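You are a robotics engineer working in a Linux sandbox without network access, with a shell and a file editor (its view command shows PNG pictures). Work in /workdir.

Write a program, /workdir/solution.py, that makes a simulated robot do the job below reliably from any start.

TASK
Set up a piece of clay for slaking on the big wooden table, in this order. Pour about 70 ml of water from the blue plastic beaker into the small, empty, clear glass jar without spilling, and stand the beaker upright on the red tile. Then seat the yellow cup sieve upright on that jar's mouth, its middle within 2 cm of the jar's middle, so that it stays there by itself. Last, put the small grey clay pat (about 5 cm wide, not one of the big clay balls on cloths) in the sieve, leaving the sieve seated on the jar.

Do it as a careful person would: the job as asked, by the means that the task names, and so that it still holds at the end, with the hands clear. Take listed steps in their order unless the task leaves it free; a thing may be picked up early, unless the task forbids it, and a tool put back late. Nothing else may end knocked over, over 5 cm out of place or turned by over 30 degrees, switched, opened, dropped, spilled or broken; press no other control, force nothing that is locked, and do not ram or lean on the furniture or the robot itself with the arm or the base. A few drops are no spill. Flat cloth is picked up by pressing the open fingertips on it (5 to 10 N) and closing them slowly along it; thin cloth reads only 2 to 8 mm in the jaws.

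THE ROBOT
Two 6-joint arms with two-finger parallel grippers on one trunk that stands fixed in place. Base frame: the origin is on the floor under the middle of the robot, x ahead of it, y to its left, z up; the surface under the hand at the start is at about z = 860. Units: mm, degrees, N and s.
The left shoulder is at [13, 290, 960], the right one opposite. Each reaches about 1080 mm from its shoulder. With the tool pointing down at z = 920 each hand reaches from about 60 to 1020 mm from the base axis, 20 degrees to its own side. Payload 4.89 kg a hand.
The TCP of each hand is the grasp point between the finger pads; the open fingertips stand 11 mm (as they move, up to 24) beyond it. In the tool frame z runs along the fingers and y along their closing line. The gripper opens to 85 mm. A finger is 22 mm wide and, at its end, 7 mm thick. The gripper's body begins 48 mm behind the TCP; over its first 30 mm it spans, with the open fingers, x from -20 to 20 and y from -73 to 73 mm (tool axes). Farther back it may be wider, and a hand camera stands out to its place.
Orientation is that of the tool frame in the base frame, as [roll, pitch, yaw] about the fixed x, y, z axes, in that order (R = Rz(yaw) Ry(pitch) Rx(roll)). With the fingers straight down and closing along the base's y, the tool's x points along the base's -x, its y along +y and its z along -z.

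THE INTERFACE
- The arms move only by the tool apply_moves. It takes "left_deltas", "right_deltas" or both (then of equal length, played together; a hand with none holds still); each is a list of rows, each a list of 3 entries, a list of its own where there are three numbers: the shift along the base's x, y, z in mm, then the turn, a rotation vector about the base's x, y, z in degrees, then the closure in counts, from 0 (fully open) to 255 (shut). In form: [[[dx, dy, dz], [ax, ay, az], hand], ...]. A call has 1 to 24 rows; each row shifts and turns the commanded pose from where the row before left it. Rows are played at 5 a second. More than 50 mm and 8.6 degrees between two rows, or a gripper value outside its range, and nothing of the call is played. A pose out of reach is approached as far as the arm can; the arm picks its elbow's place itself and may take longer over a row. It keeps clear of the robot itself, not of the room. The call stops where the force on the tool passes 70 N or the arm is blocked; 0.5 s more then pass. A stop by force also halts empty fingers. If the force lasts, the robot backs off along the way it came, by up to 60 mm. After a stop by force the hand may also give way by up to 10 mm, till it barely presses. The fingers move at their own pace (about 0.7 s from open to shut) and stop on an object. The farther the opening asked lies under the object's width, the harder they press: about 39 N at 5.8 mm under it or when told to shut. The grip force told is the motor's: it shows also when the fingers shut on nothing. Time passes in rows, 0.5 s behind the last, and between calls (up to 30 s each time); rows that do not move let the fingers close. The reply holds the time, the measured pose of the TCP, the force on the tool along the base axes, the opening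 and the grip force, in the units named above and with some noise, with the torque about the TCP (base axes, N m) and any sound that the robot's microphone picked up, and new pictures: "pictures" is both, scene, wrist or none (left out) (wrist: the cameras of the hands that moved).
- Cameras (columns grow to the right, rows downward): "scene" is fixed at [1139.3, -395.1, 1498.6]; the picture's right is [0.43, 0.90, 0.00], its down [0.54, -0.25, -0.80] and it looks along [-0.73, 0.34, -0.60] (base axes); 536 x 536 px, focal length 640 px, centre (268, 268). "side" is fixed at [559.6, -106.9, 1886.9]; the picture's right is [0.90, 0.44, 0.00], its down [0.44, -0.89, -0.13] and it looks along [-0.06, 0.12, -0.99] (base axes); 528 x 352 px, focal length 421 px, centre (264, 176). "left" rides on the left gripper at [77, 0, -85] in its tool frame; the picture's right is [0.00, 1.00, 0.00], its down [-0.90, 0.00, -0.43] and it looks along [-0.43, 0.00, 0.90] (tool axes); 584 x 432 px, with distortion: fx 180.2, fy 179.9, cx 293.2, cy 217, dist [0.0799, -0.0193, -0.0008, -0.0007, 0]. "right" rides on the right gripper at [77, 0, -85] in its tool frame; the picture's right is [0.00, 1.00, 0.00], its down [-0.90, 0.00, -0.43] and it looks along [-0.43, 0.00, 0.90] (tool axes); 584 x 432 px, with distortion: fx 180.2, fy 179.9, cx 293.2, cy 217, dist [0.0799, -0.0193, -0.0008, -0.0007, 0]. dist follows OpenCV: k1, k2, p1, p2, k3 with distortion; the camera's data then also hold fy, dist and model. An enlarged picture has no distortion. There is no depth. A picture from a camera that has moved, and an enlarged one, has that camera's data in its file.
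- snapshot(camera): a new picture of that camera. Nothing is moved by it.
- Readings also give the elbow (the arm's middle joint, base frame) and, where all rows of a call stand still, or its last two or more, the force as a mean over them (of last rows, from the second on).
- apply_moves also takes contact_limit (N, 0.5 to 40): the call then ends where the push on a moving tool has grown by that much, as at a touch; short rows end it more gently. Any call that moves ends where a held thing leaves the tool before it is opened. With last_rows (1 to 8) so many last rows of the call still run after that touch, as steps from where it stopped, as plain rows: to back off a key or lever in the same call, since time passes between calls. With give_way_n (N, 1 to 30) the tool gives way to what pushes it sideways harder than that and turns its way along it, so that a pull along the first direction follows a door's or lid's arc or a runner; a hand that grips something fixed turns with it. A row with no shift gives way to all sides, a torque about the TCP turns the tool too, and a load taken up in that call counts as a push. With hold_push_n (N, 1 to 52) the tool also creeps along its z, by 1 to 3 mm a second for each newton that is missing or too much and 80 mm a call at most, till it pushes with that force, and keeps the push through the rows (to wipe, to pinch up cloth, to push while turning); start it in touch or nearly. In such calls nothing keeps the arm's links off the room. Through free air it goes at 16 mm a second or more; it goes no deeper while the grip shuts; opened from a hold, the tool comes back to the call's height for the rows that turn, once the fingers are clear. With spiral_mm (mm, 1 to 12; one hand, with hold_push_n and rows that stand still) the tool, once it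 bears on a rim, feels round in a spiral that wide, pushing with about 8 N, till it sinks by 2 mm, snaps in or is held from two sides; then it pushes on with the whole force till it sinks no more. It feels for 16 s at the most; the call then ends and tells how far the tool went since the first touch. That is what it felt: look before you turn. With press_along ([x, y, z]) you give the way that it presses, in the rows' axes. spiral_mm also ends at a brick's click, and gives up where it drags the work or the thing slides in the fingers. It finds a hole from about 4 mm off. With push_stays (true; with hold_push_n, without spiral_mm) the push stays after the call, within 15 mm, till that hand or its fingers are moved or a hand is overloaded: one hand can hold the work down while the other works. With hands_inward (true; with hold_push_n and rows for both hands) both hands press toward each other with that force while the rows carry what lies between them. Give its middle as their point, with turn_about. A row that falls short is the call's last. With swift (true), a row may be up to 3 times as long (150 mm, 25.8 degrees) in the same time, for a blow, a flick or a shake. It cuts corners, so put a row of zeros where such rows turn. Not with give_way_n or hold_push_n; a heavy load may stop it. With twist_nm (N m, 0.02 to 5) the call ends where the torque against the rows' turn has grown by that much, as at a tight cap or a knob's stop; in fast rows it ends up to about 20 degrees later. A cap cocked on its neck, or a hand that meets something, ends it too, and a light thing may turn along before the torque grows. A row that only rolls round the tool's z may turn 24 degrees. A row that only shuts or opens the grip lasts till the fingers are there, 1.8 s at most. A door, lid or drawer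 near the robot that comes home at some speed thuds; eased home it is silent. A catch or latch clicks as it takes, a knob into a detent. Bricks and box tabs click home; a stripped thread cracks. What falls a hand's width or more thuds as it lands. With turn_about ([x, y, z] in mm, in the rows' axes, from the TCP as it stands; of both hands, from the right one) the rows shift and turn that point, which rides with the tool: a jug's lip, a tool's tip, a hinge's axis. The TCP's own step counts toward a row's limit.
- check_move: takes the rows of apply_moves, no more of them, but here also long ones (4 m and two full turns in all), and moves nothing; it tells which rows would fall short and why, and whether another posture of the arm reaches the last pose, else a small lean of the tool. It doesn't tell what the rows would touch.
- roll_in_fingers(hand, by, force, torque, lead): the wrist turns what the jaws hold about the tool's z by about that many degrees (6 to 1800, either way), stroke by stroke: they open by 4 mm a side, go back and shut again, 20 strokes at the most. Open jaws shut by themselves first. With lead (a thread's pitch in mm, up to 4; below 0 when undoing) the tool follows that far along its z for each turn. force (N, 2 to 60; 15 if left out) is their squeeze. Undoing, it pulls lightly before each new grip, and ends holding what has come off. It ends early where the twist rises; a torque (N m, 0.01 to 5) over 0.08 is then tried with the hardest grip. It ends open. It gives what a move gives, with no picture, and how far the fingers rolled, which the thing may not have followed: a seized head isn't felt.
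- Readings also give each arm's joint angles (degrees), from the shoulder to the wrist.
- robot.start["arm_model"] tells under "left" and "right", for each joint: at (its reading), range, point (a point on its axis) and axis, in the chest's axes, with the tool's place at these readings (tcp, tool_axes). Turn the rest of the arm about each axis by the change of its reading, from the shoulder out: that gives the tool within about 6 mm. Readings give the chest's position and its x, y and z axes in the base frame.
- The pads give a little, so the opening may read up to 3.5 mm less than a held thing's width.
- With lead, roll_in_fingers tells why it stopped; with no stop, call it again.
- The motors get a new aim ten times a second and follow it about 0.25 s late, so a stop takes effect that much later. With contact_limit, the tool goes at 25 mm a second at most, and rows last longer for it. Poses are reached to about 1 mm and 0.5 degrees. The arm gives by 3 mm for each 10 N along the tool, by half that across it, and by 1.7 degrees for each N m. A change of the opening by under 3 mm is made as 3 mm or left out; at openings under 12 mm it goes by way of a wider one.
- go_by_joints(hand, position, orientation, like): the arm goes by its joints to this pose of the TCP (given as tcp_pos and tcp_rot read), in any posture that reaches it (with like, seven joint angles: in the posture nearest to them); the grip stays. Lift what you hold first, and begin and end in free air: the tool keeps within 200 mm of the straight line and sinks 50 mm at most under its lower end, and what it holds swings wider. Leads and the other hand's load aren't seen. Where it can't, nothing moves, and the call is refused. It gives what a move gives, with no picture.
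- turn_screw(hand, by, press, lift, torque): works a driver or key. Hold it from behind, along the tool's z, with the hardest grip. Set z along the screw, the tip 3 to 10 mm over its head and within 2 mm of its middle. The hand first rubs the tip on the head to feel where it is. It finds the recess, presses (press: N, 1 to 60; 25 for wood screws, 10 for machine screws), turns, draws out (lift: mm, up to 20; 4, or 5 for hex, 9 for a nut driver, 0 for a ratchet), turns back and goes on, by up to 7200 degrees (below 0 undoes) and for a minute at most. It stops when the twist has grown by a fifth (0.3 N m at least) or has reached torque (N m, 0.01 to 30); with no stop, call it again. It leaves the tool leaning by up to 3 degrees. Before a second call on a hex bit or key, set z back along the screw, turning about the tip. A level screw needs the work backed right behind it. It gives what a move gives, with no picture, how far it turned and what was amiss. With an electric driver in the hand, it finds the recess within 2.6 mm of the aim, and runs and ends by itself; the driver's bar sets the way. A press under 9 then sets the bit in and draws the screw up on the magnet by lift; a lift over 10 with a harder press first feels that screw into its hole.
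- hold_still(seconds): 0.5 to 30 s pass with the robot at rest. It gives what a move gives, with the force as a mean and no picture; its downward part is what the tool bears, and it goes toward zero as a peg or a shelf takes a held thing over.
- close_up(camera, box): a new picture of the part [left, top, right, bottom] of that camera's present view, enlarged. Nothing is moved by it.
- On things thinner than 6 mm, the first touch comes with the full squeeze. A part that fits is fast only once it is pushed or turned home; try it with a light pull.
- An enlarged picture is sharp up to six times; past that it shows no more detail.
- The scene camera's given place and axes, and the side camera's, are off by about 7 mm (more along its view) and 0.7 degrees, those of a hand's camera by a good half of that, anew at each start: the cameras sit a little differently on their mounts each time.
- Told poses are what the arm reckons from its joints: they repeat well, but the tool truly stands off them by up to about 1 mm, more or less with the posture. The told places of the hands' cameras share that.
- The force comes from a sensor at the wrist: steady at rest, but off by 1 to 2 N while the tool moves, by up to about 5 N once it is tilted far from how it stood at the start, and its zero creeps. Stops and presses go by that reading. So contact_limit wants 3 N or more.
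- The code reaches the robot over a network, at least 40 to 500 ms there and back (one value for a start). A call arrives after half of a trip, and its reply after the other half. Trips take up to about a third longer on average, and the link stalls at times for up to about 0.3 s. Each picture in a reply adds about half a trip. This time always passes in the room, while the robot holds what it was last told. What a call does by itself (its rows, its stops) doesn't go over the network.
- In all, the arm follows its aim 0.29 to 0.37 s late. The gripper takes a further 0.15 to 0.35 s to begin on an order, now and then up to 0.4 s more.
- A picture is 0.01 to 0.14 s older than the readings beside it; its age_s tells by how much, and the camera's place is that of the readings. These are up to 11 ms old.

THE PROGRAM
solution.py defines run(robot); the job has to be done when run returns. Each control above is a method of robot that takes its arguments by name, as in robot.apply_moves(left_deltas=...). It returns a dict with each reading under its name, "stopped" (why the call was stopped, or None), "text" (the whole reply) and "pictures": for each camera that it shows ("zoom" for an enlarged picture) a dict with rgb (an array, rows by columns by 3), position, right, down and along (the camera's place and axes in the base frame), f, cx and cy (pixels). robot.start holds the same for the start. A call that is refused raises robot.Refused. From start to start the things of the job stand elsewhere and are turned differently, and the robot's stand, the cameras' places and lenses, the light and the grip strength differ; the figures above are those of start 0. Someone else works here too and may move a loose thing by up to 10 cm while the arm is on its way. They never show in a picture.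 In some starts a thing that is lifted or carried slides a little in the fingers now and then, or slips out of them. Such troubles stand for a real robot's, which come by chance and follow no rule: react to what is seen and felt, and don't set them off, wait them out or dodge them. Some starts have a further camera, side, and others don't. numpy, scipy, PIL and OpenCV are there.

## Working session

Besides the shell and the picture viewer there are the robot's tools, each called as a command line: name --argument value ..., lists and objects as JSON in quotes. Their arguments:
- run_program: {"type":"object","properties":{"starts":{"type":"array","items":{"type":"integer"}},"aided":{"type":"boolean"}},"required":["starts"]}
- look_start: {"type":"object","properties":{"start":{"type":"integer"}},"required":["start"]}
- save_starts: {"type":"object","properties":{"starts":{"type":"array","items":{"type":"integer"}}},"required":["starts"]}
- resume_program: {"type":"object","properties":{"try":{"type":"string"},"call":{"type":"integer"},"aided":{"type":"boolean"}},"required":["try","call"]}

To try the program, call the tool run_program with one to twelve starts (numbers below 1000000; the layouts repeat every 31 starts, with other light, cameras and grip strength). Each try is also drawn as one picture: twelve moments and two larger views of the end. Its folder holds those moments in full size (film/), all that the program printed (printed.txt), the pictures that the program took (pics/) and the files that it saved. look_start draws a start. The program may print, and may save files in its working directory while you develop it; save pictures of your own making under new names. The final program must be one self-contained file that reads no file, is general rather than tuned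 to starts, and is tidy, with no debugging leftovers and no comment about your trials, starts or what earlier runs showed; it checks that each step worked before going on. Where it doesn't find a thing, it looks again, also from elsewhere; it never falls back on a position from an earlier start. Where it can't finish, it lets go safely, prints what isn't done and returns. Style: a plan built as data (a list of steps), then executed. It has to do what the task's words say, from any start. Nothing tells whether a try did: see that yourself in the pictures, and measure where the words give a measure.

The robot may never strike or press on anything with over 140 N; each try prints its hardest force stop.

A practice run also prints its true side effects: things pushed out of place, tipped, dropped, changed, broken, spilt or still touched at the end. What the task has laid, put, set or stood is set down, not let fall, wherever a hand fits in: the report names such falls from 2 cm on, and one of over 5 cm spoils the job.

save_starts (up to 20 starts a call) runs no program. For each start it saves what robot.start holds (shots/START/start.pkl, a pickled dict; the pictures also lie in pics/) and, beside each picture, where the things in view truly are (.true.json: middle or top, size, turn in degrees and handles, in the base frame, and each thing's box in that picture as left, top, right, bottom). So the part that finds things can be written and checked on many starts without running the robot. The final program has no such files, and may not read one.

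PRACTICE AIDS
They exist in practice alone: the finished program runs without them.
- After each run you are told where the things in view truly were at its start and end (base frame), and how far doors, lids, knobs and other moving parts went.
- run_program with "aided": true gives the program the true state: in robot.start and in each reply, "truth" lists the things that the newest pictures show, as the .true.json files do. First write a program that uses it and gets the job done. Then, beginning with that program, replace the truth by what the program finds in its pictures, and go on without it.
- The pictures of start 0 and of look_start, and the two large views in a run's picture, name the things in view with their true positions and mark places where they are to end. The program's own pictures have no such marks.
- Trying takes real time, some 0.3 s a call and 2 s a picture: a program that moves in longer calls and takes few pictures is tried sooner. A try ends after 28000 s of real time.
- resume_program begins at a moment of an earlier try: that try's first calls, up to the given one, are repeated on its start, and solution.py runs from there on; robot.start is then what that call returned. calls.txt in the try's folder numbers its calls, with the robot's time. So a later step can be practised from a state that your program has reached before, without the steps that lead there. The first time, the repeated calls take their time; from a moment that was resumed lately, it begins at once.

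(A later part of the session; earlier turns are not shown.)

```bash
cd /workdir; cat > tab.py <<'E'
import json,glob,pickle,os,numpy as np
for s in sorted(map(int,os.listdir('shots'))):
    th={}
    for f in glob.glob(f'shots/{s}/pics/*.true.json'):
        for t in json.load(open(f))['things']: th[t['name']]=t
    st=pickle.load(open(f'shots/{s}/start.pkl','rb'))
    print(s,list(st['pictures']),np.round(st['left_tcp_pos']),np.round(st['right_tcp_pos']), st['left_tcp_rot'],st['right_tcp_rot'])
    for n,t in th.items():
        if 'size' in t: print('    ',n,t['centre'],t['size'],t['yaw'],t['foot_top_z'])
E
python3 tab.py
```

```text
0 ['scene', 'right', 'left', 'side'] [ 455.  132. 1191.] [ 490. -272. 1226.] [-180.0, 0.0, 179.9] [-179.9, 0.0, 179.9]
     empty casting beaker [579.0, -122.0, 910.0] [80.0, 80.0, 100.0] 37.0 [860.0, 960.0]
     slip jar [806.0, -115.0, 889.0] [80.0, 78.0, 58.0] 180.0 [860.0, 918.0]
     glazed tile [301.0, -156.0, 864.0] [90.0, 90.0, 9.0] 97.0 [860.0, 869.0]
     cup sieve [450.0, 100.0, 883.0] [92.0, 92.0, 46.0] 180.0 [860.0, 906.0]
     clay pat [689.0, -61.0, 874.0] [51.0, 53.0, 28.0] 157.0 [860.0, 888.0]
     window side turntable [578.0, -494.0, 879.0] [204.0, 204.0, 38.0] 180.0 [860.0, 898.0]
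1 ['scene', 'right', 'left', 'side'] [ 484.  283. 1190.] [ 465.  -95. 1182.] [-180.0, 0.0, 179.9] [180.0, 0.0, 179.9]
     empty casting beaker [399.0, -118.0, 910.0] [80.0, 80.0, 100.0] -146.0 [860.0, 960.0]
     slip jar [806.0, -65.0, 889.0] [80.0, 78.0, 58.0] 180.0 [860.0, 918.0]
     glazed tile [291.0, 97.0, 864.0] [90.0, 90.0, 9.0] 129.0 [860.0, 869.0]
     cup sieve [450.0, 150.0, 883.0] [92.0, 92.0, 46.0] 180.0 [860.0, 906.0]
     clay pat [633.0, 146.0, 874.0] [51.0, 53.0, 28.0] 175.0 [860.0, 888.0]
     paint palette [370.0, 550.0, 867.0] [110.0, 110.0, 14.0] -156.0 [860.0, 874.0]
2 ['scene', 'right', 'left', 'side'] [ 512.  229. 1175.] [ 448. -155. 1247.] [-179.9, 0.1, 180.0] [-180.0, 0.0, -180.0]
     empty casting beaker [561.0, -106.0, 910.0] [80.0, 80.0, 100.0] 96.0 [860.0, 960.0]
     slip jar [806.0, -115.0, 889.0] [80.0, 78.0, 58.0] 180.0 [860.0, 918.0]
     glazed tile [384.0, -110.0, 864.0] [90.0, 90.0, 9.0] 127.0 [860.0, 869.0]
     cup sieve [450.0, 100.0, 883.0] [92.0, 92.0, 46.0] 180.0 [860.0, 906.0]
     clay pat [563.0, 114.0, 874.0] [51.0, 53.0, 28.0] -28.0 [860.0, 888.0]
     paint palette [370.0, 500.0, 867.0] [110.0, 110.0, 14.0] -156.0 [860.0, 874.0]
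3 ['scene', 'right', 'left', 'side'] [ 495.  263. 1232.] [ 527. -190. 1189.] [180.0, 0.0, 179.9] [-180.0, 0.0, 179.9]
     empty casting beaker [494.0, -132.0, 910.0] [80.0, 80.0, 100.0] 85.0 [860.0, 960.0]
     slip jar [806.0, -65.0, 889.0] [80.0, 78.0, 58.0] 180.0 [860.0, 918.0]
     glazed tile [231.0, 27.0, 864.0] [90.0, 90.0, 9.0] -156.0 [860.0, 869.0]
     cup sieve [450.0, 150.0, 883.0] [92.0, 92.0, 46.0] 180.0 [860.0, 906.0]
     clay pat [699.0, 107.0, 874.0] [51.0, 53.0, 28.0] 13.0 [860.0, 888.0]
     window side turntable [578.0, -444.0, 879.0] [204.0, 204.0, 38.0] 180.0 [860.0, 898.0]
4 ['scene', 'right', 'left', 'side'] [ 504.  244. 1206.] [ 586. -259. 1164.] [180.0, 0.0, -180.0] [179.9, 0.1, -180.0]
     empty casting beaker [604.0, -108.0, 910.0] [80.0, 80.0, 100.0] 4.0 [860.0, 960.0]
     slip jar [806.0, -115.0, 889.0] [80.0, 78.0, 58.0] 180.0 [860.0, 918.0]
     glazed tile [335.0, 131.0, 864.0] [90.0, 90.0, 9.0] -164.0 [860.0, 869.0]
     cup sieve [450.0, 100.0, 883.0] [92.0, 92.0, 46.0] 180.0 [860.0, 906.0]
     clay pat [545.0, -1.0, 874.0] [51.0, 53.0, 28.0] 64.0 [860.0, 888.0]
     window side turntable [578.0, -494.0, 879.0] [204.0, 204.0, 38.0] 180.0 [860.0, 898.0]
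     paint palette [370.0, 500.0, 867.0] [110.0, 110.0, 14.0] -156.0 [860.0, 874.0]
5 ['scene', 'right', 'left', 'side'] [ 522.  282. 1226.] [ 449. -153. 1210.] [180.0, 0.0, 180.0] [-180.0, 0.0, -180.0]
     empty casting beaker [659.0, -215.0, 910.0] [80.0, 80.0, 100.0] 30.0 [860.0, 960.0]
     slip jar [806.0, -115.0, 889.0] [80.0, 78.0, 58.0] 180.0 [860.0, 918.0]
     glazed tile [257.0, 77.0, 864.0] [90.0, 90.0, 9.0] -90.0 [860.0, 869.0]
     cup sieve [450.0, 100.0, 883.0] [92.0, 92.0, 46.0] 180.0 [860.0, 906.0]
     clay pat [707.0, 117.0, 874.0] [51.0, 53.0, 28.0] -53.0 [860.0, 888.0]
     paint palette [370.0, 500.0, 867.0] [110.0, 110.0, 14.0] -156.0 [860.0, 874.0]
6 ['scene', 'right', 'left', 'side'] [ 507.  240. 1218.] [ 463. -104. 1208.] [-180.0, 0.0, 180.0] [180.0, 0.0, -180.0]
     empty casting beaker [586.0, 5.0, 910.0] [80.0, 80.0, 100.0] 23.0 [860.0, 960.0]
     slip jar [806.0, -115.0, 889.0] [80.0, 78.0, 58.0] 180.0 [860.0, 918.0]
     glazed tile [290.0, 158.0, 864.0] [90.0, 90.0, 9.0] -80.0 [860.0, 869.0]
     cup sieve [450.0, 100.0, 883.0] [92.0, 92.0, 46.0] 180.0 [860.0, 906.0]
     clay pat [713.0, 174.0, 874.0] [51.0, 53.0, 28.0] 85.0 [860.0, 888.0]
7 ['scene', 'right', 'left', 'side'] [ 469.  307. 1190.] [ 528. -189. 1159.] [180.0, 0.0, 179.9] [180.0, 0.0, 179.9]
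     empty casting beaker [600.0, -118.0, 910.0] [80.0, 80.0, 100.0] -52.0 [860.0, 960.0]
     slip jar [806.0, -15.0, 889.0] [80.0, 78.0, 58.0] 180.0 [860.0, 918.0]
     glazed tile [273.0, 1.0, 864.0] [90.0, 90.0, 9.0] -163.0 [860.0, 869.0]
     cup sieve [450.0, 200.0, 883.0] [92.0, 92.0, 46.0] 180.0 [860.0, 906.0]
     clay pat [557.0, 161.0, 874.0] [51.0, 53.0, 28.0] 154.0 [860.0, 888.0]
     window side turntable [578.0, -394.0, 879.0] [204.0, 204.0, 38.0] 180.0 [860.0, 898.0]
     paint palette [370.0, 600.0, 867.0] [110.0, 110.0, 14.0] -156.0 [860.0, 874.0]
8 ['scene', 'right', 'left', 'side'] [ 465.  312. 1227.] [ 461. -109. 1205.] [-180.0, 0.0, 179.9] [180.0, 0.1, -180.0]
     empty casting beaker [509.0, -148.0, 910.0] [80.0, 80.0, 100.0] 137.0 [860.0, 960.0]
     slip jar [806.0, -15.0, 889.0] [80.0, 78.0, 58.0] 180.0 [860.0, 918.0]
     glazed tile [322.0, 194.0, 864.0] [90.0, 90.0, 9.0] 63.0 [860.0, 869.0]
     cup sieve [450.0, 200.0, 883.0] [92.0, 92.0, 46.0] 180.0 [860.0, 906.0]
     clay pat [437.0, 19.0, 874.0] [51.0, 53.0, 28.0] -147.0 [860.0, 888.0]
9 ['scene', 'right', 'left', 'side'] [ 504.  246. 1226.] [ 452. -144. 1202.] [180.0, 0.0, 180.0] [180.0, 0.1, -180.0]
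     empty casting beaker [545.0, -104.0, 910.0] [80.0, 80.0, 100.0] -132.0 [860.0, 960.0]
     slip jar [806.0, -15.0, 889.0] [80.0, 78.0, 58.0] 180.0 [860.0, 918.0]
     glazed tile [394.0, -123.0, 864.0] [90.0, 90.0, 9.0] -62.0 [860.0, 869.0]
     cup sieve [450.0, 200.0, 883.0] [92.0, 92.0, 46.0] 180.0 [860.0, 906.0]
     clay pat [582.0, 43.0, 874.0] [51.0, 53.0, 28.0] 55.0 [860.0, 888.0]
     window side turntable [578.0, -394.0, 879.0] [204.0, 204.0, 38.0] -180.0 [860.0, 898.0]
10 ['scene', 'right', 'left', 'side'] [ 476.  296. 1246.] [ 451. -145. 1235.] [180.0, -0.1, 179.8] [180.0, 0.0, -180.0]
     empty casting beaker [367.0, -173.0, 910.0] [80.0, 80.0, 100.0] 110.0 [860.0, 960.0]
     slip jar [806.0, -15.0, 889.0] [80.0, 78.0, 58.0] 180.0 [860.0, 918.0]
     glazed tile [396.0, -45.0, 864.0] [90.0, 90.0, 9.0] -45.0 [860.0, 869.0]
     cup sieve [450.0, 200.0, 883.0] [92.0, 92.0, 46.0] 180.0 [860.0, 906.0]
     clay pat [602.0, 77.0, 874.0] [51.0, 53.0, 28.0] 86.0 [860.0, 888.0]
11 ['scene', 'right', 'left', 'side'] [ 540.  152. 1154.] [ 473. -301. 1189.] [-180.0, 0.0, 180.0] [180.0, 0.0, -180.0]
     empty casting beaker [607.0, -214.0, 910.0] [80.0, 80.0, 100.0] -128.0 [860.0, 960.0]
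     slip jar [806.0, -115.0, 889.0] [80.0, 78.0, 58.0] 180.0 [860.0, 918.0]
     glazed tile [259.0, -170.0, 864.0] [90.0, 90.0, 9.0] -34.0 [860.0, 869.0]
     cup sieve [450.0, 100.0, 883.0] [92.0, 92.0, 46.0] 180.0 [860.0, 906.0]
     clay pat [843.0, -28.0, 874.0] [51.0, 53.0, 28.0] 148.0 [860.0, 888.0]
     window side turntable [578.0, -494.0, 879.0] [204.0, 204.0, 38.0] -180.0 [860.0, 898.0]
12 ['scene', 'right', 'left', 'side'] [ 455.  135. 1205.] [ 496. -263. 1168.] [-180.0, 0.0, 179.9] [180.0, 0.0, 179.9]
     empty casting beaker [511.0, -224.0, 910.0] [80.0, 80.0, 100.0] -137.0 [860.0, 960.0]
     slip jar [806.0, -115.0, 889.0] [80.0, 78.0, 58.0] 180.0 [860.0, 918.0]
     glazed tile [251.0, -142.0, 864.0] [90.0, 90.0, 9.0] 172.0 [860.0, 869.0]
     cup sieve [450.0, 100.0, 883.0] [92.0, 92.0, 46.0] 180.0 [860.0, 906.0]
     clay pat [582.0, 209.0, 874.0] [51.0, 53.0, 28.0] 166.0 [860.0, 888.0]
     window side turntable [578.0, -494.0, 879.0] [204.0, 204.0, 38.0] 180.0 [860.0, 898.0]
13 ['scene', 'right', 'left', 'side'] [ 513.  225. 1182.] [ 430. -200. 1255.] [180.0, 0.0, 179.9] [-179.9, 0.0, 179.8]
     empty casting beaker [345.0, -202.0, 910.0] [80.0, 80.0, 100.0] 75.0 [860.0, 960.0]
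     slip jar [806.0, -115.0, 889.0] [80.0, 78.0, 58.0] 180.0 [860.0, 918.0]
     glazed tile [304.0, 124.0, 864.0] [90.0, 90.0, 9.0] 163.0 [860.0, 869.0]
     cup sieve [450.0, 100.0, 883.0] [92.0, 92.0, 46.0] 180.0 [860.0, 906.0]
     clay pat [810.0, 25.0, 874.0] [51.0, 53.0, 28.0] 100.0 [860.0, 888.0]
     paint palette [370.0, 500.0, 867.0] [110.0, 110.0, 14.0] -156.0 [860.0, 874.0]
14 ['scene', 'right', 'left', 'side'] [ 421.  219. 1258.] [ 430. -199. 1245.] [-180.0, 0.1, 179.9] [-180.0, 0.0, 179.9]
     empty casting beaker [306.0, 44.0, 910.0] [80.0, 80.0, 100.0] 169.0 [860.0, 960.0]
     slip jar [806.0, -115.0, 889.0] [80.0, 78.0, 58.0] 180.0 [860.0, 918.0]
     glazed tile [327.0, 178.0, 864.0] [90.0, 90.0, 9.0] 139.0 [860.0, 869.0]
     cup sieve [450.0, 100.0, 883.0] [92.0, 92.0, 46.0] 180.0 [860.0, 906.0]
     clay pat [653.0, -173.0, 874.0] [51.0, 53.0, 28.0] 146.0 [860.0, 888.0]
15 ['scene', 'right', 'left', 'side'] [ 529.  311. 1176.] [ 528. -190. 1178.] [-180.0, 0.0, 180.0] [180.0, 0.1, 179.9]
     empty casting beaker [684.0, -41.0, 910.0] [80.0, 80.0, 100.0] -119.0 [860.0, 960.0]
     slip jar [806.0, -15.0, 889.0] [80.0, 78.0, 58.0] 180.0 [860.0, 918.0]
     glazed tile [279.0, -135.0, 864.0] [90.0, 90.0, 9.0] 124.0 [860.0, 869.0]
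     cup sieve [450.0, 200.0, 883.0] [92.0, 92.0, 46.0] 180.0 [860.0, 906.0]
     clay pat [546.0, 37.0, 874.0] [51.0, 53.0, 28.0] -138.0 [860.0, 888.0]
     window side turntable [578.0, -394.0, 879.0] [204.0, 204.0, 38.0] 180.0 [860.0, 898.0]
16 ['scene', 'right', 'left', 'side'] [ 434.  193. 1235.] [ 518. -216. 1166.] [-180.0, 0.0, -180.0] [-179.9, 0.0, 179.9]
     empty casting beaker [313.0, -196.0, 910.0] [80.0, 80.0, 100.0] 157.0 [860.0, 960.0]
     slip jar [806.0, -115.0, 889.0] [80.0, 78.0, 58.0] 180.0 [860.0, 918.0]
     glazed tile [278.0, 145.0, 864.0] [90.0, 90.0, 9.0] 82.0 [860.0, 869.0]
     cup sieve [450.0, 100.0, 883.0] [92.0, 92.0, 46.0] 180.0 [860.0, 906.0]
     clay pat [425.0, -31.0, 874.0] [51.0, 53.0, 28.0] -61.0 [860.0, 888.0]
     window side turntable [578.0, -494.0, 879.0] [204.0, 204.0, 38.0] 180.0 [860.0, 898.0]
17 ['scene', 'right', 'left', 'side'] [ 491.  268. 1186.] [ 517. -216. 1174.] [-179.9, 0.1, 179.9] [179.9, 0.0, 180.0]
     empty casting beaker [561.0, -176.0, 910.0] [80.0, 80.0, 100.0] -8.0 [860.0, 960.0]
     slip jar [806.0, -65.0, 889.0] [80.0, 78.0, 58.0] 180.0 [860.0, 918.0]
     glazed tile [234.0, -188.0, 864.0] [90.0, 90.0, 9.0] 144.0 [860.0, 869.0]
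     cup sieve [450.0, 150.0, 883.0] [92.0, 92.0, 46.0] 180.0 [860.0, 906.0]
     clay pat [568.0, 206.0, 874.0] [51.0, 53.0, 28.0] 156.0 [860.0, 888.0]
     window side turntable [578.0, -444.0, 879.0] [204.0, 204.0, 38.0] 180.0 [860.0, 898.0]
     paint palette [370.0, 550.0, 867.0] [110.0, 110.0, 14.0] -156.0 [860.0, 874.0]
18 ['scene', 'right', 'left', 'side'] [ 512.  227. 1169.] [ 448. -153. 1239.] [180.0, 0.0, -180.0] [180.0, 0.0, 179.9]
     empty casting beaker [531.0, -81.0, 910.0] [80.0, 80.0, 100.0] 94.0 [860.0, 960.0]
     slip jar [806.0, -115.0, 889.0] [80.0, 78.0, 58.0] 180.0 [860.0, 918.0]
     glazed tile [326.0, 60.0, 864.0] [90.0, 90.0, 9.0] 25.0 [860.0, 869.0]
     cup sieve [450.0, 100.0, 883.0] [92.0, 92.0, 46.0] 180.0 [860.0, 906.0]
     clay pat [578.0, 15.0, 874.0] [51.0, 53.0, 28.0] -117.0 [860.0, 888.0]
     paint palette [370.0, 500.0, 867.0] [110.0, 110.0, 14.0] -156.0 [860.0, 874.0]
19 ['scene', 'right', 'left', 'side'] [ 495.  265. 1180.] [ 505. -243. 1156.] [179.9, 0.1, 179.8] [180.0, 0.0, 179.9]
     empty casting beaker [620.0, -133.0, 910.0] [80.0, 80.0, 100.0] 15.0 [860.0, 960.0]
     slip jar [806.0, -115.0, 889.0] [80.0, 78.0, 58.0] 180.0 [860.0, 918.0]
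     glazed tile [476.0, -94.0, 864.0] [90.0, 90.0, 9.0] -47.0 [860.0, 869.0]
     cup sieve [450.0, 100.0, 883.0] [92.0, 92.0, 46.0] 180.0 [860.0, 906.0]
     clay pat [658.0, 199.0, 874.0] [51.0, 53.0, 28.0] -79.0 [860.0, 888.0]
     window side turntable [578.0, -494.0, 879.0] [204.0, 204.0, 38.0] 180.0 [860.0, 898.0]
     paint palette [370.0, 500.0, 867.0] [110.0, 110.0, 14.0] -156.0 [860.0, 874.0]
20 ['scene', 'right', 'left', 'side'] [ 514.  223. 1213.] [ 586. -358. 1152.] [-180.0, 0.0, -180.0] [180.0, 0.0, 180.0]
     empty casting beaker [473.0, -65.0, 910.0] [80.0, 80.0, 100.0] 63.0 [860.0, 960.0]
     slip jar [806.0, -165.0, 889.0] [80.0, 78.0, 58.0] 180.0 [860.0, 918.0]
     glazed tile [240.0, 65.0, 864.0] [90.0, 90.0, 9.0] 150.0 [860.0, 869.0]
     cup sieve [450.0, 50.0, 883.0] [92.0, 92.0, 46.0] 180.0 [860.0, 906.0]
     clay pat [640.0, -144.0, 874.0] [51.0, 53.0, 28.0] 98.0 [860.0, 888.0]
     window side turntable [578.0, -544.0, 879.0] [204.0, 204.0, 38.0] -180.0 [860.0, 898.0]
     paint palette [370.0, 450.0, 867.0] [110.0, 110.0, 14.0] -156.0 [860.0, 874.0]
21 ['scene', 'right', 'left', 'side'] [ 518.  215. 1194.] [ 512. -228. 1190.] [-180.0, 0.0, -180.0] [-180.0, 0.0, -180.0]
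     empty casting beaker [566.0, -63.0, 910.0] [80.0, 80.0, 100.0] -127.0 [860.0, 960.0]
     slip jar [806.0, -115.0, 889.0] [80.0, 78.0, 58.0] 180.0 [860.0, 918.0]
     glazed tile [254.0, -199.0, 864.0] [90.0, 90.0, 9.0] -91.0 [860.0, 869.0]
     cup sieve [450.0, 100.0, 883.0] [92.0, 92.0, 46.0] 180.0 [860.0, 906.0]
     clay pat [717.0, 163.0, 874.0] [51.0, 53.0, 28.0] -134.0 [860.0, 888.0]
     window side turntable [578.0, -494.0, 879.0] [204.0, 204.0, 38.0] 180.0 [860.0, 898.0]
22 ['scene', 'right', 'left', 'side'] [ 436.  186. 1227.] [ 446. -163. 1238.] [-179.9, -0.1, -179.9] [-180.0, 0.0, 179.9]
     empty casting beaker [312.0, 48.0, 910.0] [80.0, 80.0, 100.0] 112.0 [860.0, 960.0]
     slip jar [806.0, -65.0, 889.0] [80.0, 78.0, 58.0] 180.0 [860.0, 918.0]
     glazed tile [563.0, -31.0, 864.0] [90.0, 90.0, 9.0] -108.0 [860.0, 869.0]
     cup sieve [450.0, 150.0, 883.0] [92.0, 92.0, 46.0] 180.0 [860.0, 906.0]
     clay pat [724.0, 63.0, 874.0] [51.0, 53.0, 28.0] -114.0 [860.0, 888.0]
23 ['scene', 'right', 'left', 'side'] [ 544.  136. 1154.] [ 426. -208. 1240.] [-180.0, 0.0, 180.0] [180.0, 0.0, 179.9]
     empty casting beaker [268.0, -115.0, 910.0] [80.0, 80.0, 100.0] -41.0 [860.0, 960.0]
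     slip jar [806.0, -115.0, 889.0] [80.0, 78.0, 58.0] 180.0 [860.0, 918.0]
     glazed tile [494.0, -32.0, 864.0] [90.0, 90.0, 9.0] -92.0 [860.0, 869.0]
     cup sieve [450.0, 100.0, 883.0] [92.0, 92.0, 46.0] 180.0 [860.0, 906.0]
     clay pat [613.0, -191.0, 874.0] [51.0, 53.0, 28.0] 117.0 [860.0, 888.0]
24 ['scene', 'right', 'left', 'side'] [ 375.  100. 1246.] [ 517. -216. 1166.] [180.0, 0.0, -180.0] [180.0, 0.1, 180.0]
     empty casting beaker [497.0, -127.0, 910.0] [80.0, 80.0, 100.0] 180.0 [860.0, 960.0]
     slip jar [806.0, -115.0, 889.0] [80.0, 78.0, 58.0] 180.0 [860.0, 918.0]
     glazed tile [333.0, -150.0, 864.0] [90.0, 90.0, 9.0] 160.0 [860.0, 869.0]
     cup sieve [450.0, 100.0, 883.0] [92.0, 92.0, 46.0] 180.0 [860.0, 906.0]
     clay pat [652.0, -101.0, 874.0] [51.0, 53.0, 28.0] -6.0 [860.0, 888.0]
     window side turntable [578.0, -494.0, 879.0] [204.0, 204.0, 38.0] 180.0 [860.0, 898.0]
25 ['scene', 'right', 'left', 'side'] [ 434.  190. 1256.] [ 488. -276. 1171.] [180.0, 0.0, -180.0] [-180.0, 0.0, 180.0]
     empty casting beaker [655.0, -198.0, 910.0] [80.0, 80.0, 100.0] -89.0 [860.0, 960.0]
     slip jar [806.0, -115.0, 889.0] [80.0, 78.0, 58.0] 180.0 [860.0, 918.0]
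     glazed tile [252.0, -99.0, 864.0] [90.0, 90.0, 9.0] -3.0 [860.0, 869.0]
     cup sieve [450.0, 100.0, 883.0] [92.0, 92.0, 46.0] 180.0 [860.0, 906.0]
     clay pat [659.0, 6.0, 874.0] [51.0, 53.0, 28.0] -85.0 [860.0, 888.0]
     window side turntable [578.0, -494.0, 879.0] [204.0, 204.0, 38.0] 180.0 [860.0, 898.0]
26 ['scene', 'right', 'left', 'side'] [ 517.  217. 1177.] [ 434. -193. 1243.] [-180.0, 0.0, -180.0] [-180.0, 0.1, 179.9]
     empty casting beaker [425.0, -214.0, 910.0] [80.0, 80.0, 100.0] 123.0 [860.0, 960.0]
     slip jar [805.0, -165.0, 889.0] [80.0, 78.0, 58.0] 180.0 [860.0, 918.0]
     glazed tile [257.0, 11.0, 864.0] [90.0, 90.0, 9.0] 39.0 [860.0, 869.0]
     cup sieve [450.0, 50.0, 883.0] [92.0, 92.0, 46.0] 180.0 [860.0, 906.0]
     clay pat [774.0, 2.0, 874.0] [51.0, 53.0, 28.0] 52.0 [860.0, 888.0]
     paint palette [370.0, 450.0, 867.0] [110.0, 110.0, 14.0] -156.0 [860.0, 874.0]
27 ['scene', 'right', 'left', 'side'] [ 559.  289. 1161.] [ 446. -163. 1217.] [-180.0, 0.0, -179.9] [180.0, 0.1, 179.8]
     empty casting beaker [682.0, -133.0, 910.0] [80.0, 80.0, 100.0] 79.0 [860.0, 960.0]
     slip jar [806.0, -15.0, 889.0] [80.0, 78.0, 58.0] 180.0 [860.0, 918.0]
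     glazed tile [299.0, -78.0, 864.0] [90.0, 90.0, 9.0] 50.0 [860.0, 869.0]
     cup sieve [450.0, 200.0, 883.0] [92.0, 92.0, 46.0] 180.0 [860.0, 906.0]
     clay pat [429.0, -44.0, 874.0] [51.0, 53.0, 28.0] -127.0 [860.0, 888.0]
     window side turntable [578.0, -394.0, 879.0] [204.0, 204.0, 38.0] -180.0 [860.0, 898.0]
28 ['scene', 'right', 'left', 'side'] [ 556.  339. 1155.] [ 535. -169. 1164.] [180.0, 0.0, 179.9] [-180.0, 0.0, -180.0]
     empty casting beaker [438.0, 80.0, 910.0] [80.0, 80.0, 100.0] -73.0 [860.0, 960.0]
     slip jar [806.0, -15.0, 889.0] [80.0, 78.0, 58.0] 180.0 [860.0, 918.0]
     glazed tile [320.0, -139.0, 864.0] [90.0, 90.0, 9.0] -145.0 [860.0, 869.0]
     cup sieve [450.0, 200.0, 883.0] [92.0, 92.0, 46.0] 180.0 [860.0, 906.0]
     clay pat [691.0, 74.0, 874.0] [51.0, 53.0, 28.0] 14.0 [860.0, 888.0]
     window side turntable [578.0, -394.0, 879.0] [204.0, 204.0, 38.0] 180.0 [860.0, 898.0]
     paint palette [370.0, 600.0, 867.0] [110.0, 110.0, 14.0] -156.0 [860.0, 874.0]
29 ['scene', 'right', 'left', 'side'] [ 515.  220. 1206.] [ 529. -184. 1192.] [-180.0, 0.0, -180.0] [-180.0, 0.0, 179.9]
     empty casting beaker [672.0, -215.0, 910.0] [80.0, 80.0, 100.0] 105.0 [860.0, 960.0]
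     slip jar [806.0, -115.0, 889.0] [80.0, 78.0, 58.0] 180.0 [860.0, 918.0]
     glazed tile [255.0, 37.0, 864.0] [90.0, 90.0, 9.0] -126.0 [860.0, 869.0]
     cup sieve [450.0, 100.0, 883.0] [92.0, 92.0, 46.0] 180.0 [860.0, 906.0]
     clay pat [785.0, 173.0, 874.0] [51.0, 53.0, 28.0] -26.0 [860.0, 888.0]
     window side turntable [578.0, -494.0, 879.0] [204.0, 204.0, 38.0] 180.0 [860.0, 898.0]
30 ['scene', 'right', 'left', 'side'] [ 499.  256. 1222.] [ 533. -173. 1181.] [180.0, 0.0, -180.0] [180.0, 0.0, -180.0]
     empty casting beaker [264.0, -176.0, 910.0] [80.0, 80.0, 100.0] -70.0 [860.0, 960.0]
     slip jar [806.0, -15.0, 889.0] [80.0, 78.0, 58.0] 180.0 [860.0, 918.0]
     glazed tile [500.0, -22.0, 864.0] [90.0, 90.0, 9.0] 117.0 [860.0, 869.0]
     cup sieve [450.0, 200.0, 883.0] [92.0, 92.0, 46.0] 180.0 [860.0, 906.0]
     clay pat [664.0, 19.0, 874.0] [51.0, 53.0, 28.0] 165.0 [860.0, 888.0]
     window side turntable [578.0, -394.0, 879.0] [204.0, 204.0, 38.0] 180.0 [860.0, 898.0]
31 ['scene', 'right', 'left', 'side'] [ 516.  219. 1180.] [ 505. -244. 1222.] [180.0, -0.1, -180.0] [-180.0, -0.1, 179.9]
     empty casting beaker [579.0, -122.0, 910.0] [80.0, 80.0, 100.0] 37.0 [860.0, 960.0]
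     slip jar [806.0, -115.0, 889.0] [80.0, 78.0, 58.0] 180.0 [860.0, 918.0]
     glazed tile [301.0, -156.0, 864.0] [90.0, 90.0, 9.0] 97.0 [860.0, 869.0]
     cup sieve [450.0, 100.0, 883.0] [92.0, 92.0, 46.0] 180.0 [860.0, 906.0]
     clay pat [689.0, -61.0, 874.0] [51.0, 53.0, 28.0] 157.0 [860.0, 888.0]
     window side turntable [578.0, -494.0, 879.0] [204.0, 204.0, 38.0] 180.0 [860.0, 898.0]
     paint palette [370.0, 500.0, 867.0] [110.0, 110.0, 14.0] -156.0 [860.0, 874.0]
32 ['scene', 'right', 'left', 'side'] [ 510.  232. 1197.] [ 452. -146. 1211.] [-180.0, 0.0, -180.0] [180.0, 0.0, -180.0]
     empty casting beaker [399.0, -118.0, 910.0] [80.0, 80.0, 100.0] -146.0 [860.0, 960.0]
     slip jar [806.0, -65.0, 889.0] [80.0, 78.0, 58.0] 180.0 [860.0, 918.0]
     glazed tile [291.0, 97.0, 864.0] [90.0, 90.0, 9.0] 129.0 [860.0, 869.0]
     cup sieve [450.0, 150.0, 883.0] [92.0, 92.0, 46.0] 180.0 [860.0, 906.0]
     clay pat [633.0, 146.0, 874.0] [51.0, 53.0, 28.0] 175.0 [860.0, 888.0]
33 ['scene', 'right', 'left', 'side'] [ 514.  223. 1170.] [ 442. -173. 1244.] [-180.0, 0.0, 180.0] [-180.0, 0.1, 179.9]
     empty casting beaker [561.0, -106.0, 910.0] [80.0, 80.0, 100.0] 96.0 [860.0, 960.0]
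     slip jar [806.0, -115.0, 889.0] [80.0, 78.0, 58.0] 180.0 [860.0, 918.0]
     glazed tile [384.0, -110.0, 864.0] [90.0, 90.0, 9.0] 127.0 [860.0, 869.0]
     cup sieve [450.0, 100.0, 883.0] [92.0, 92.0, 46.0] 180.0 [860.0, 906.0]
     clay pat [563.0, 114.0, 874.0] [51.0, 53.0, 28.0] -28.0 [860.0, 888.0]
     paint palette [370.0, 500.0, 867.0] [110.0, 110.0, 14.0] -156.0 [860.0, 874.0]
34 ['scene', 'right', 'left', 'side'] [ 474.  298. 1205.] [ 373. -107. 1254.] [180.0, 0.0, -180.0] [-180.0, 0.0, 179.9]
     empty casting beaker [494.0, -132.0, 910.0] [80.0, 80.0, 100.0] 85.0 [860.0, 960.0]
     slip jar [806.0, -65.0, 889.0] [80.0, 78.0, 58.0] 180.0 [860.0, 918.0]
     glazed tile [231.0, 27.0, 864.0] [90.0, 90.0, 9.0] -156.0 [860.0, 869.0]
     cup sieve [450.0, 150.0, 883.0] [92.0, 92.0, 46.0] 180.0 [860.0, 906.0]
     clay pat [699.0, 107.0, 874.0] [51.0, 53.0, 28.0] 13.0 [860.0, 888.0]
     paint palette [370.0, 550.0, 867.0] [110.0, 110.0, 14.0] -156.0 [860.0, 874.0]
35 ['scene', 'right', 'left', 'side'] [ 440.  177. 1216.] [ 370. -116. 1246.] [180.0, -0.1, 179.9] [180.0, 0.0, 180.0]
     empty casting beaker [604.0, -108.0, 910.0] [80.0, 80.0, 100.0] 4.0 [860.0, 960.0]
     slip jar [806.0, -115.0, 889.0] [80.0, 78.0, 58.0] 180.0 [860.0, 918.0]
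     glazed tile [335.0, 131.0, 864.0] [90.0, 90.0, 9.0] -164.0 [860.0, 869.0]
     cup sieve [450.0, 100.0, 883.0] [92.0, 92.0, 46.0] 180.0 [860.0, 906.0]
     clay pat [545.0, -1.0, 874.0] [51.0, 53.0, 28.0] 64.0 [860.0, 888.0]
36 ['scene', 'right', 'left', 'side'] [ 514.  223. 1210.] [ 503. -246. 1238.] [180.0, 0.0, 180.0] [-180.0, 0.0, -180.0]
     empty casting beaker [659.0, -215.0, 910.0] [80.0, 80.0, 100.0] 30.0 [860.0, 960.0]
     slip jar [806.0, -115.0, 889.0] [80.0, 78.0, 58.0] 180.0 [860.0, 918.0]
     glazed tile [257.0, 77.0, 864.0] [90.0, 90.0, 9.0] -90.0 [860.0, 869.0]
     cup sieve [450.0, 100.0, 883.0] [92.0, 92.0, 46.0] 180.0 [860.0, 906.0]
     clay pat [707.0, 117.0, 874.0] [51.0, 53.0, 28.0] -53.0 [860.0, 888.0]
     window side turntable [578.0, -494.0, 879.0] [204.0, 204.0, 38.0] -180.0 [860.0, 898.0]
37 ['scene', 'right', 'left', 'side'] [ 499.  254. 1192.] [ 454. -136. 1228.] [-180.0, 0.0, -180.0] [180.0, 0.0, 180.0]
     empty casting beaker [586.0, 5.0, 910.0] [80.0, 80.0, 100.0] 23.0 [860.0, 960.0]
     slip jar [806.0, -115.0, 889.0] [80.0, 78.0, 58.0] 180.0 [860.0, 918.0]
     glazed tile [290.0, 158.0, 864.0] [90.0, 90.0, 9.0] -80.0 [860.0, 869.0]
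     cup sieve [450.0, 100.0, 883.0] [92.0, 92.0, 46.0] 180.0 [860.0, 906.0]
     clay pat [713.0, 174.0, 874.0] [51.0, 53.0, 28.0] 85.0 [860.0, 888.0]
     paint palette [370.0, 500.0, 867.0] [110.0, 110.0, 14.0] -156.0 [860.0, 874.0]
38 ['scene', 'right', 'left', 'side'] [ 481.  288. 1196.] [ 374. -103. 1256.] [-180.0, -0.1, -180.0] [180.0, 0.0, -180.0]
     empty casting beaker [600.0, -118.0, 910.0] [80.0, 80.0, 100.0] -52.0 [860.0, 960.0]
     slip jar [806.0, -15.0, 889.0] [80.0, 78.0, 58.0] 180.0 [860.0, 918.0]
     glazed tile [273.0, 1.0, 864.0] [90.0, 90.0, 9.0] -163.0 [860.0, 869.0]
     cup sieve [450.0, 200.0, 883.0] [92.0, 92.0, 46.0] 180.0 [860.0, 906.0]
     clay pat [557.0, 161.0, 874.0] [51.0, 53.0, 28.0] 154.0 [860.0, 888.0]
39 ['scene', 'right', 'left', 'side'] [ 552.  376. 1184.] [ 463. -103. 1194.] [-180.0, 0.0, 180.0] [180.0, 0.0, 179.9]
     empty casting beaker [509.0, -148.0, 910.0] [80.0, 80.0, 100.0] 137.0 [860.0, 960.0]
     slip jar [806.0, -15.0, 889.0] [80.0, 78.0, 58.0] 180.0 [860.0, 918.0]
     glazed tile [322.0, 194.0, 864.0] [90.0, 90.0, 9.0] 63.0 [860.0, 869.0]
     cup sieve [450.0, 200.0, 883.0] [92.0, 92.0, 46.0] 180.0 [860.0, 906.0]
     clay pat [437.0, 19.0, 874.0] [51.0, 53.0, 28.0] -147.0 [860.0, 888.0]
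     paint palette [370.0, 600.0, 867.0] [110.0, 110.0, 14.0] -156.0 [860.0, 874.0]
```

```bash
cd /workdir; cat > mont.py <<'E'
import sys,cv2,numpy as np
def mont(files,out,cols,scale=1.0,labels=None):
    ims=[f if isinstance(f,np.ndarray) else cv2.imread(f) for f in files]
    ims=[cv2.resize(i,None,fx=scale,fy=scale,interpolation=cv2.INTER_AREA if scale<1 else cv2.INTER_CUBIC) for i in ims]
    h=max(i.shape[0] for i in ims); w=max(i.shape[1] for i in ims)
    rows=(len(ims)+cols-1)//cols
    M=np.zeros((rows*h,cols*w,3),np.uint8)
    for k,i in enumerate(ims):
        r,c=divmod(k,cols); M[r*h:r*h+i.shape[0],c*w:c*w+i.shape[1]]=i
        lab=labels[k] if labels else (files[k][-28:] if isinstance(files[k],str) else str(k))
        cv2.putText(M,str(lab),(c*w+3,r*h+14),cv2.FONT_HERSHEY_SIMPLEX,0.45,(0,0,0),3)
        cv2.putText(M,str(lab),(c*w+3,r*h+14),cv2.FONT_HERSHEY_SIMPLEX,0.45,(255,255,255),1)
    cv2.imwrite(out,M)
if __name__=='__main__':
    mont(sys.argv[4:],sys.argv[1],int(sys.argv[2]),float(sys.argv[3]))
E
mkdir -p v; python3 mont.py v/a.png 4 0.7 shots/{1,2,3,4,5,6,7,8,9,10,11,12}/pics/000_scene.png;  python3 mont.py v/b.png 3 0.9 shots/{1,2,3,4,5,6,7,8,9}/pics/000_right.png; python3 mont.py v/c.png 3 0.9 shots/{1,2,3,4,5,6,7,8,9,10,11,12}/pics/000_side.png
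```

```text
(no output)
```

View /workdir/v/a.png

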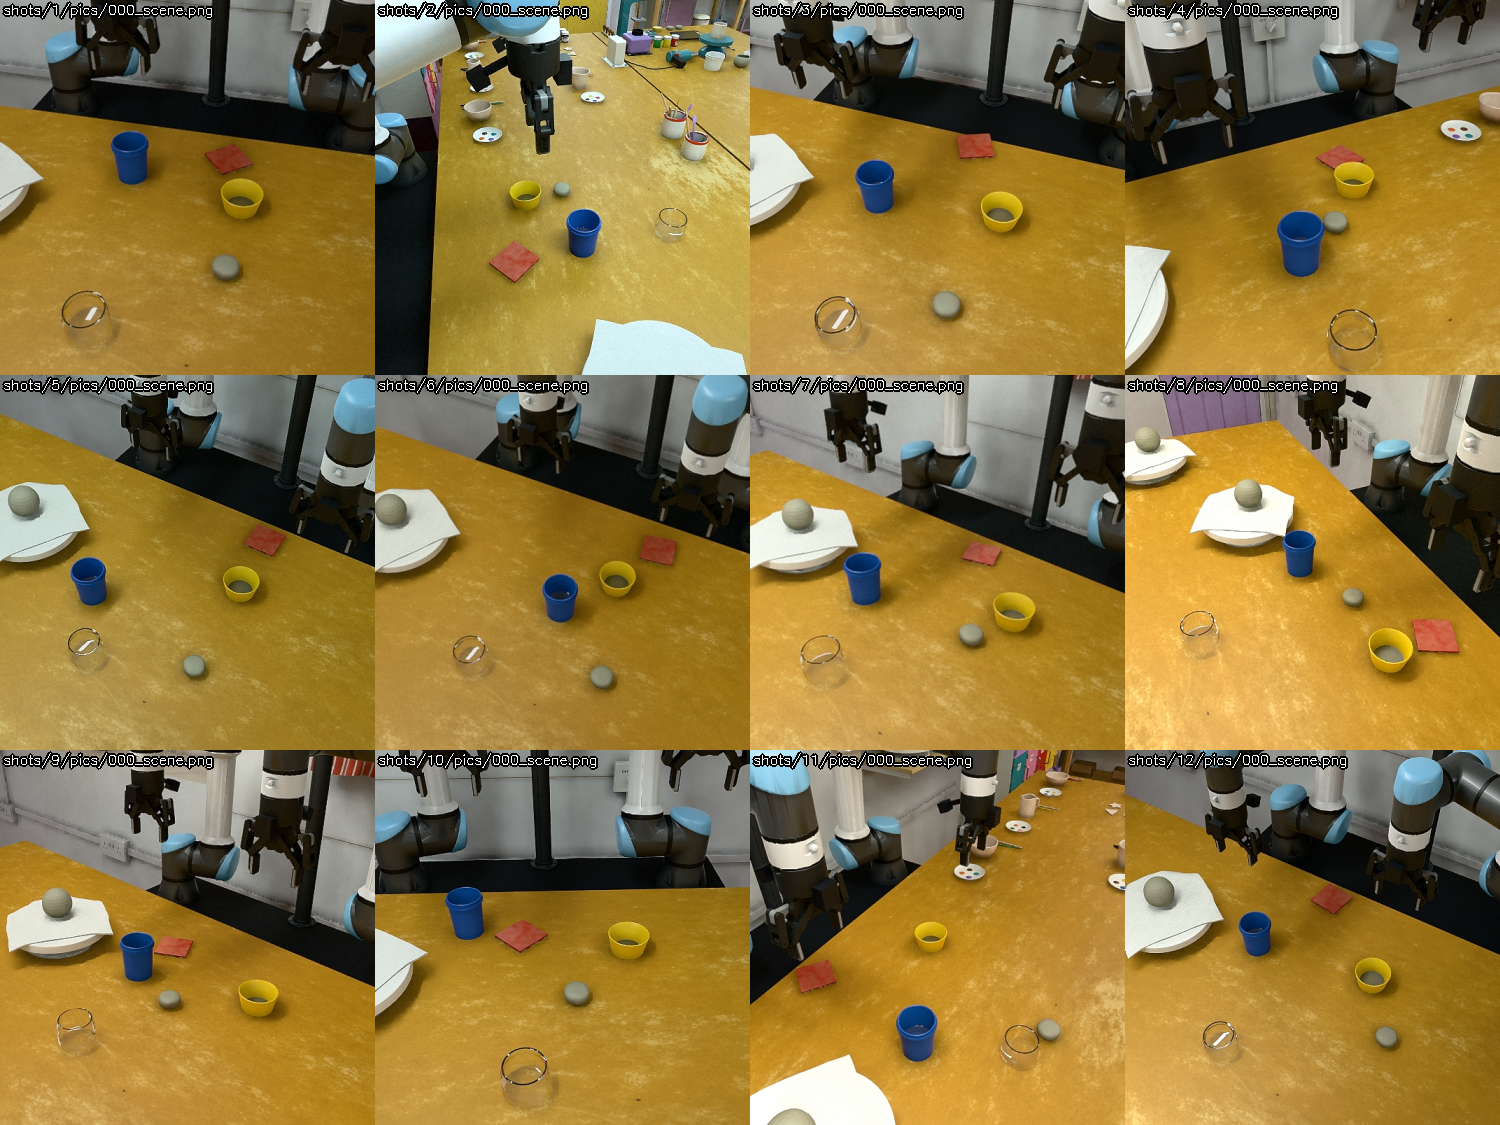

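View /workdir/v/b.png

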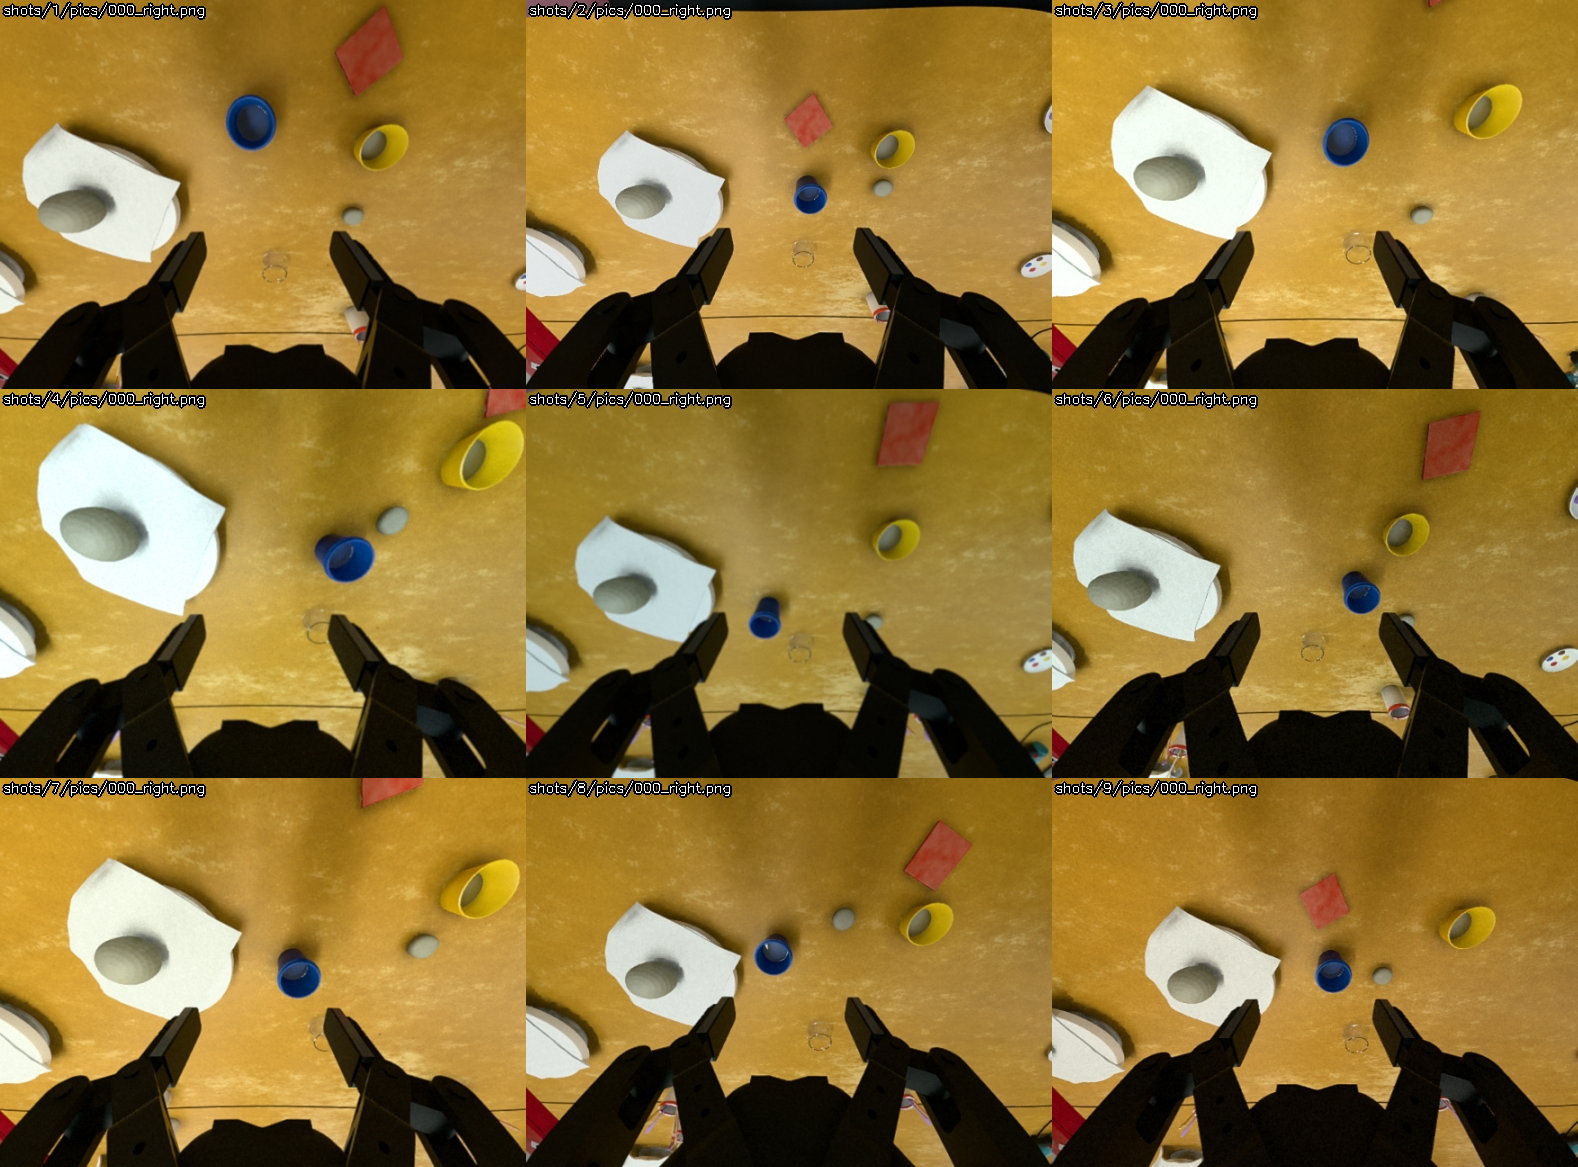

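```bash
cd /workdir; cat > solution.py <<'E'
import numpy as np, json, pickle
from PIL import Image
def proj(p,X):
    d=np.array(X)-p['position']; z=d@p['along']
    return p['cx']+p['f']*(d@p['right'])/z, p['cy']+p['f']*(d@p['down'])/z, z
def run(robot):
    s=robot.start
    print([m for m in dir(robot) if not m.startswith('_')])
    print(json.dumps(s['truth'],indent=0).replace('\n',' '))
    T=s['truth']
    if isinstance(T,dict): T=T.get('things',T)
    for t in T:
        if t['name'] in('empty casting beaker','slip jar','cup sieve','clay pat'):
            for cam in ('scene','side'):
                u,v,z=proj(s['pictures'][cam],t['centre']); r=s['pictures'][cam]['f']*70/z
                try:
                    R=robot.close_up(camera=cam,box=[max(0,int(u-r)),max(0,int(v-r)),int(u+r),int(v+r)])
                    p=R['pictures']['zoom']; print(t['name'],cam,p['rgb'].shape,p['f'],p['cx'],p['cy'],R['text'][:200])
                except Exception as e: print(e)
    for k in range(4):
        R=robot.hold_still(seconds=2)
        print(R['text']); 
    print({k:v for k,v in R.items() if k not in('text','truth')})
    print(robot.check_move(right_deltas=[[[0,0,-100],[0,-90,0],0]]))
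E
```

```text
(no output)
```

run_program --starts '[1]' --aided true

```text
start 1: the program ran to its end; ended at 16 s after 13 calls; force stops 0; side effects: none; picture: runs/003_start1/film.png
truly, at the start (base frame, mm): empty casting beaker middle [399.0, -118.0, 910.0], turned -146.0 degrees; slip jar middle [806.0, -65.0, 889.0], turned 180.0 degrees; glazed tile middle [291.0, 97.0, 864.0], turned 129.0 degrees; cup sieve middle [450.0, 150.0, 883.0], turned 180.0 degrees; clay pat middle [633.0, 146.0, 874.0], turned 175.0 degrees; paint palette middle [370.0, 550.0, 867.0], turned -156.0 degrees; clay ball middle [561.0, -464.0, 958.0]
truly, at the end (base frame, mm): empty casting beaker middle [399.0, -118.0, 910.0], turned -146.0 degrees; slip jar middle [806.0, -65.0, 889.0], turned 180.0 degrees; glazed tile middle [291.0, 97.0, 864.0], turned 129.0 degrees; cup sieve middle [450.0, 150.0, 883.0], turned 180.0 degrees; clay pat middle [633.0, 146.0, 874.0], turned 175.0 degrees; paint palette middle [370.0, 550.0, 867.0], turned -156.0 degrees; clay ball middle [561.0, -464.0, 958.0]
e: 0.0
left_joint angles: [0.4, -8.6, 0.0, 91.0, 82.4, 90.0, 0.4]
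left_elbow: [-4.1, 413.1, 1380.2]
right_tcp_pos: [465.1, -95.3, 1181.6]
right_tcp_rot: [180.0, 0.0, 179.9]
right_ft_force: [0.1, -0.1, -0.1]
right_mean force: [-0.03, 0.05, -0.04]
right_moment: [0.01, 0.01, 0.0]
right_finger_gap: 85.1
right_grasp_force: 0.0
right_joint angles: [23.8, 1.6, 0.0, 82.8, 84.4, 90.0, 23.9]
right_elbow: [68.1, -409.2, 1385.0]
chest position: [0.1, -0.1, 960.0]
chest axes: [[1.0, 0.0, 0.0], [0.0, 1.0, 0.0], [0.0, 0.0, 1.0]]
{'stopped': None, 'clock': 15.1, 'left_tcp_pos': [483.8, 283.0, 1190.2], 'left_tcp_rot': [-180.0, 0.0, 179.9], 'left_ft_force': [0.0, -0.1, 0.1], 'left_mean force': [-0.06, 0.02, 0.08], 'left_moment': [0.02, 0.0, 0.0], 'left_finger_gap': 85.1, 'left_grasp_force': 0.0, 'left_joint angles': [0.4, -8.6, 0.0, 91.0, 82.4, 90.0, 0.4], 'left_elbow': [-4.1, 413.1, 1380.2], 'right_tcp_pos': [465.1, -95.3, 1181.6], 'right_tcp_rot': [180.0, 0.0, 179.9], 'right_ft_force': [0.1, -0.1, -0.1], 'right_mean force': [-0.03, 0.05, -0.04], 'right_moment': [0.01, 0.01, 0.0], 'right_finger_gap': 85.1, 'right_grasp_force': 0.0, 'right_joint angles': [23.8, 1.6, 0.0, 82.8, 84.4, 90.0, 23.9], 'right_elbow': [68.1, -409.2, 1385.0], 'chest position': [0.1, -0.1, 960.0], 'chest axes': [[1.0, 0.0, 0.0], [0.0, 1.0, 0.0], [0.0, 0.0, 1.0]], 'pictures': {}}
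{'stopped': None, 'text': 'every row is in reach', 'every row is in reach': '', 'truth': [{'name': 'empty casting beaker', 'centre': [399.0, -118.0, 910.0], 'size': [80.0, 80.0, 100.0], 'yaw': -146.0, 'tilt': 0, 'foot_top_z': [860.0, 960.0]}, {'name': 'slip jar', 'centre': [806.0, -65.0, 889.0], 'size': [80.0, 78.0, 58.0], 'yaw': 180.0, 'tilt': 0, 'foot_top_z': [860.0, 918.0]}, {'name': 'glazed tile', 'centre': [291.0, 97.0, 864.0], 'size': [90.0, 90.0, 9.0], 'yaw': 129.0, 'tilt': 0, 'foot_top_z': [860.0, 869.0]}, {'name': 'cup sieve', 'centre': [450.0, 150.0, 883.0], 'size': [92.0, 92.0, 46.0], 'yaw': 180.0, 'tilt': 0, 'foot_top_z': [860.0, 906.0]}, {'name': 'clay pat', 'centre': [633.0, 146.0, 874.0], 'size': [51.0, 53.0, 28.0], 'yaw': 175.0, 'tilt': 0, 'foot_top_z': [860.0, 888.0]}, {'name': 'paint palette', 'centre': [370.0, 550.0, 867.0], 'size': [110.0, 110.0, 14.0], 'yaw': -156.0, 'tilt': 0, 'foot_top_z': [860.0, 874.0]}, {'name': 'clay ball', 'centre': [561.0, -464.0, 958.0], 'corners': [[546.0, -505.0, 963.0], [599.0, -480.0, 962.0], [575.0, -427.0, 963.0], [521.0, -452.0, 962.0]], 'top_z': 1004.0}], 'pictures': {}}
```

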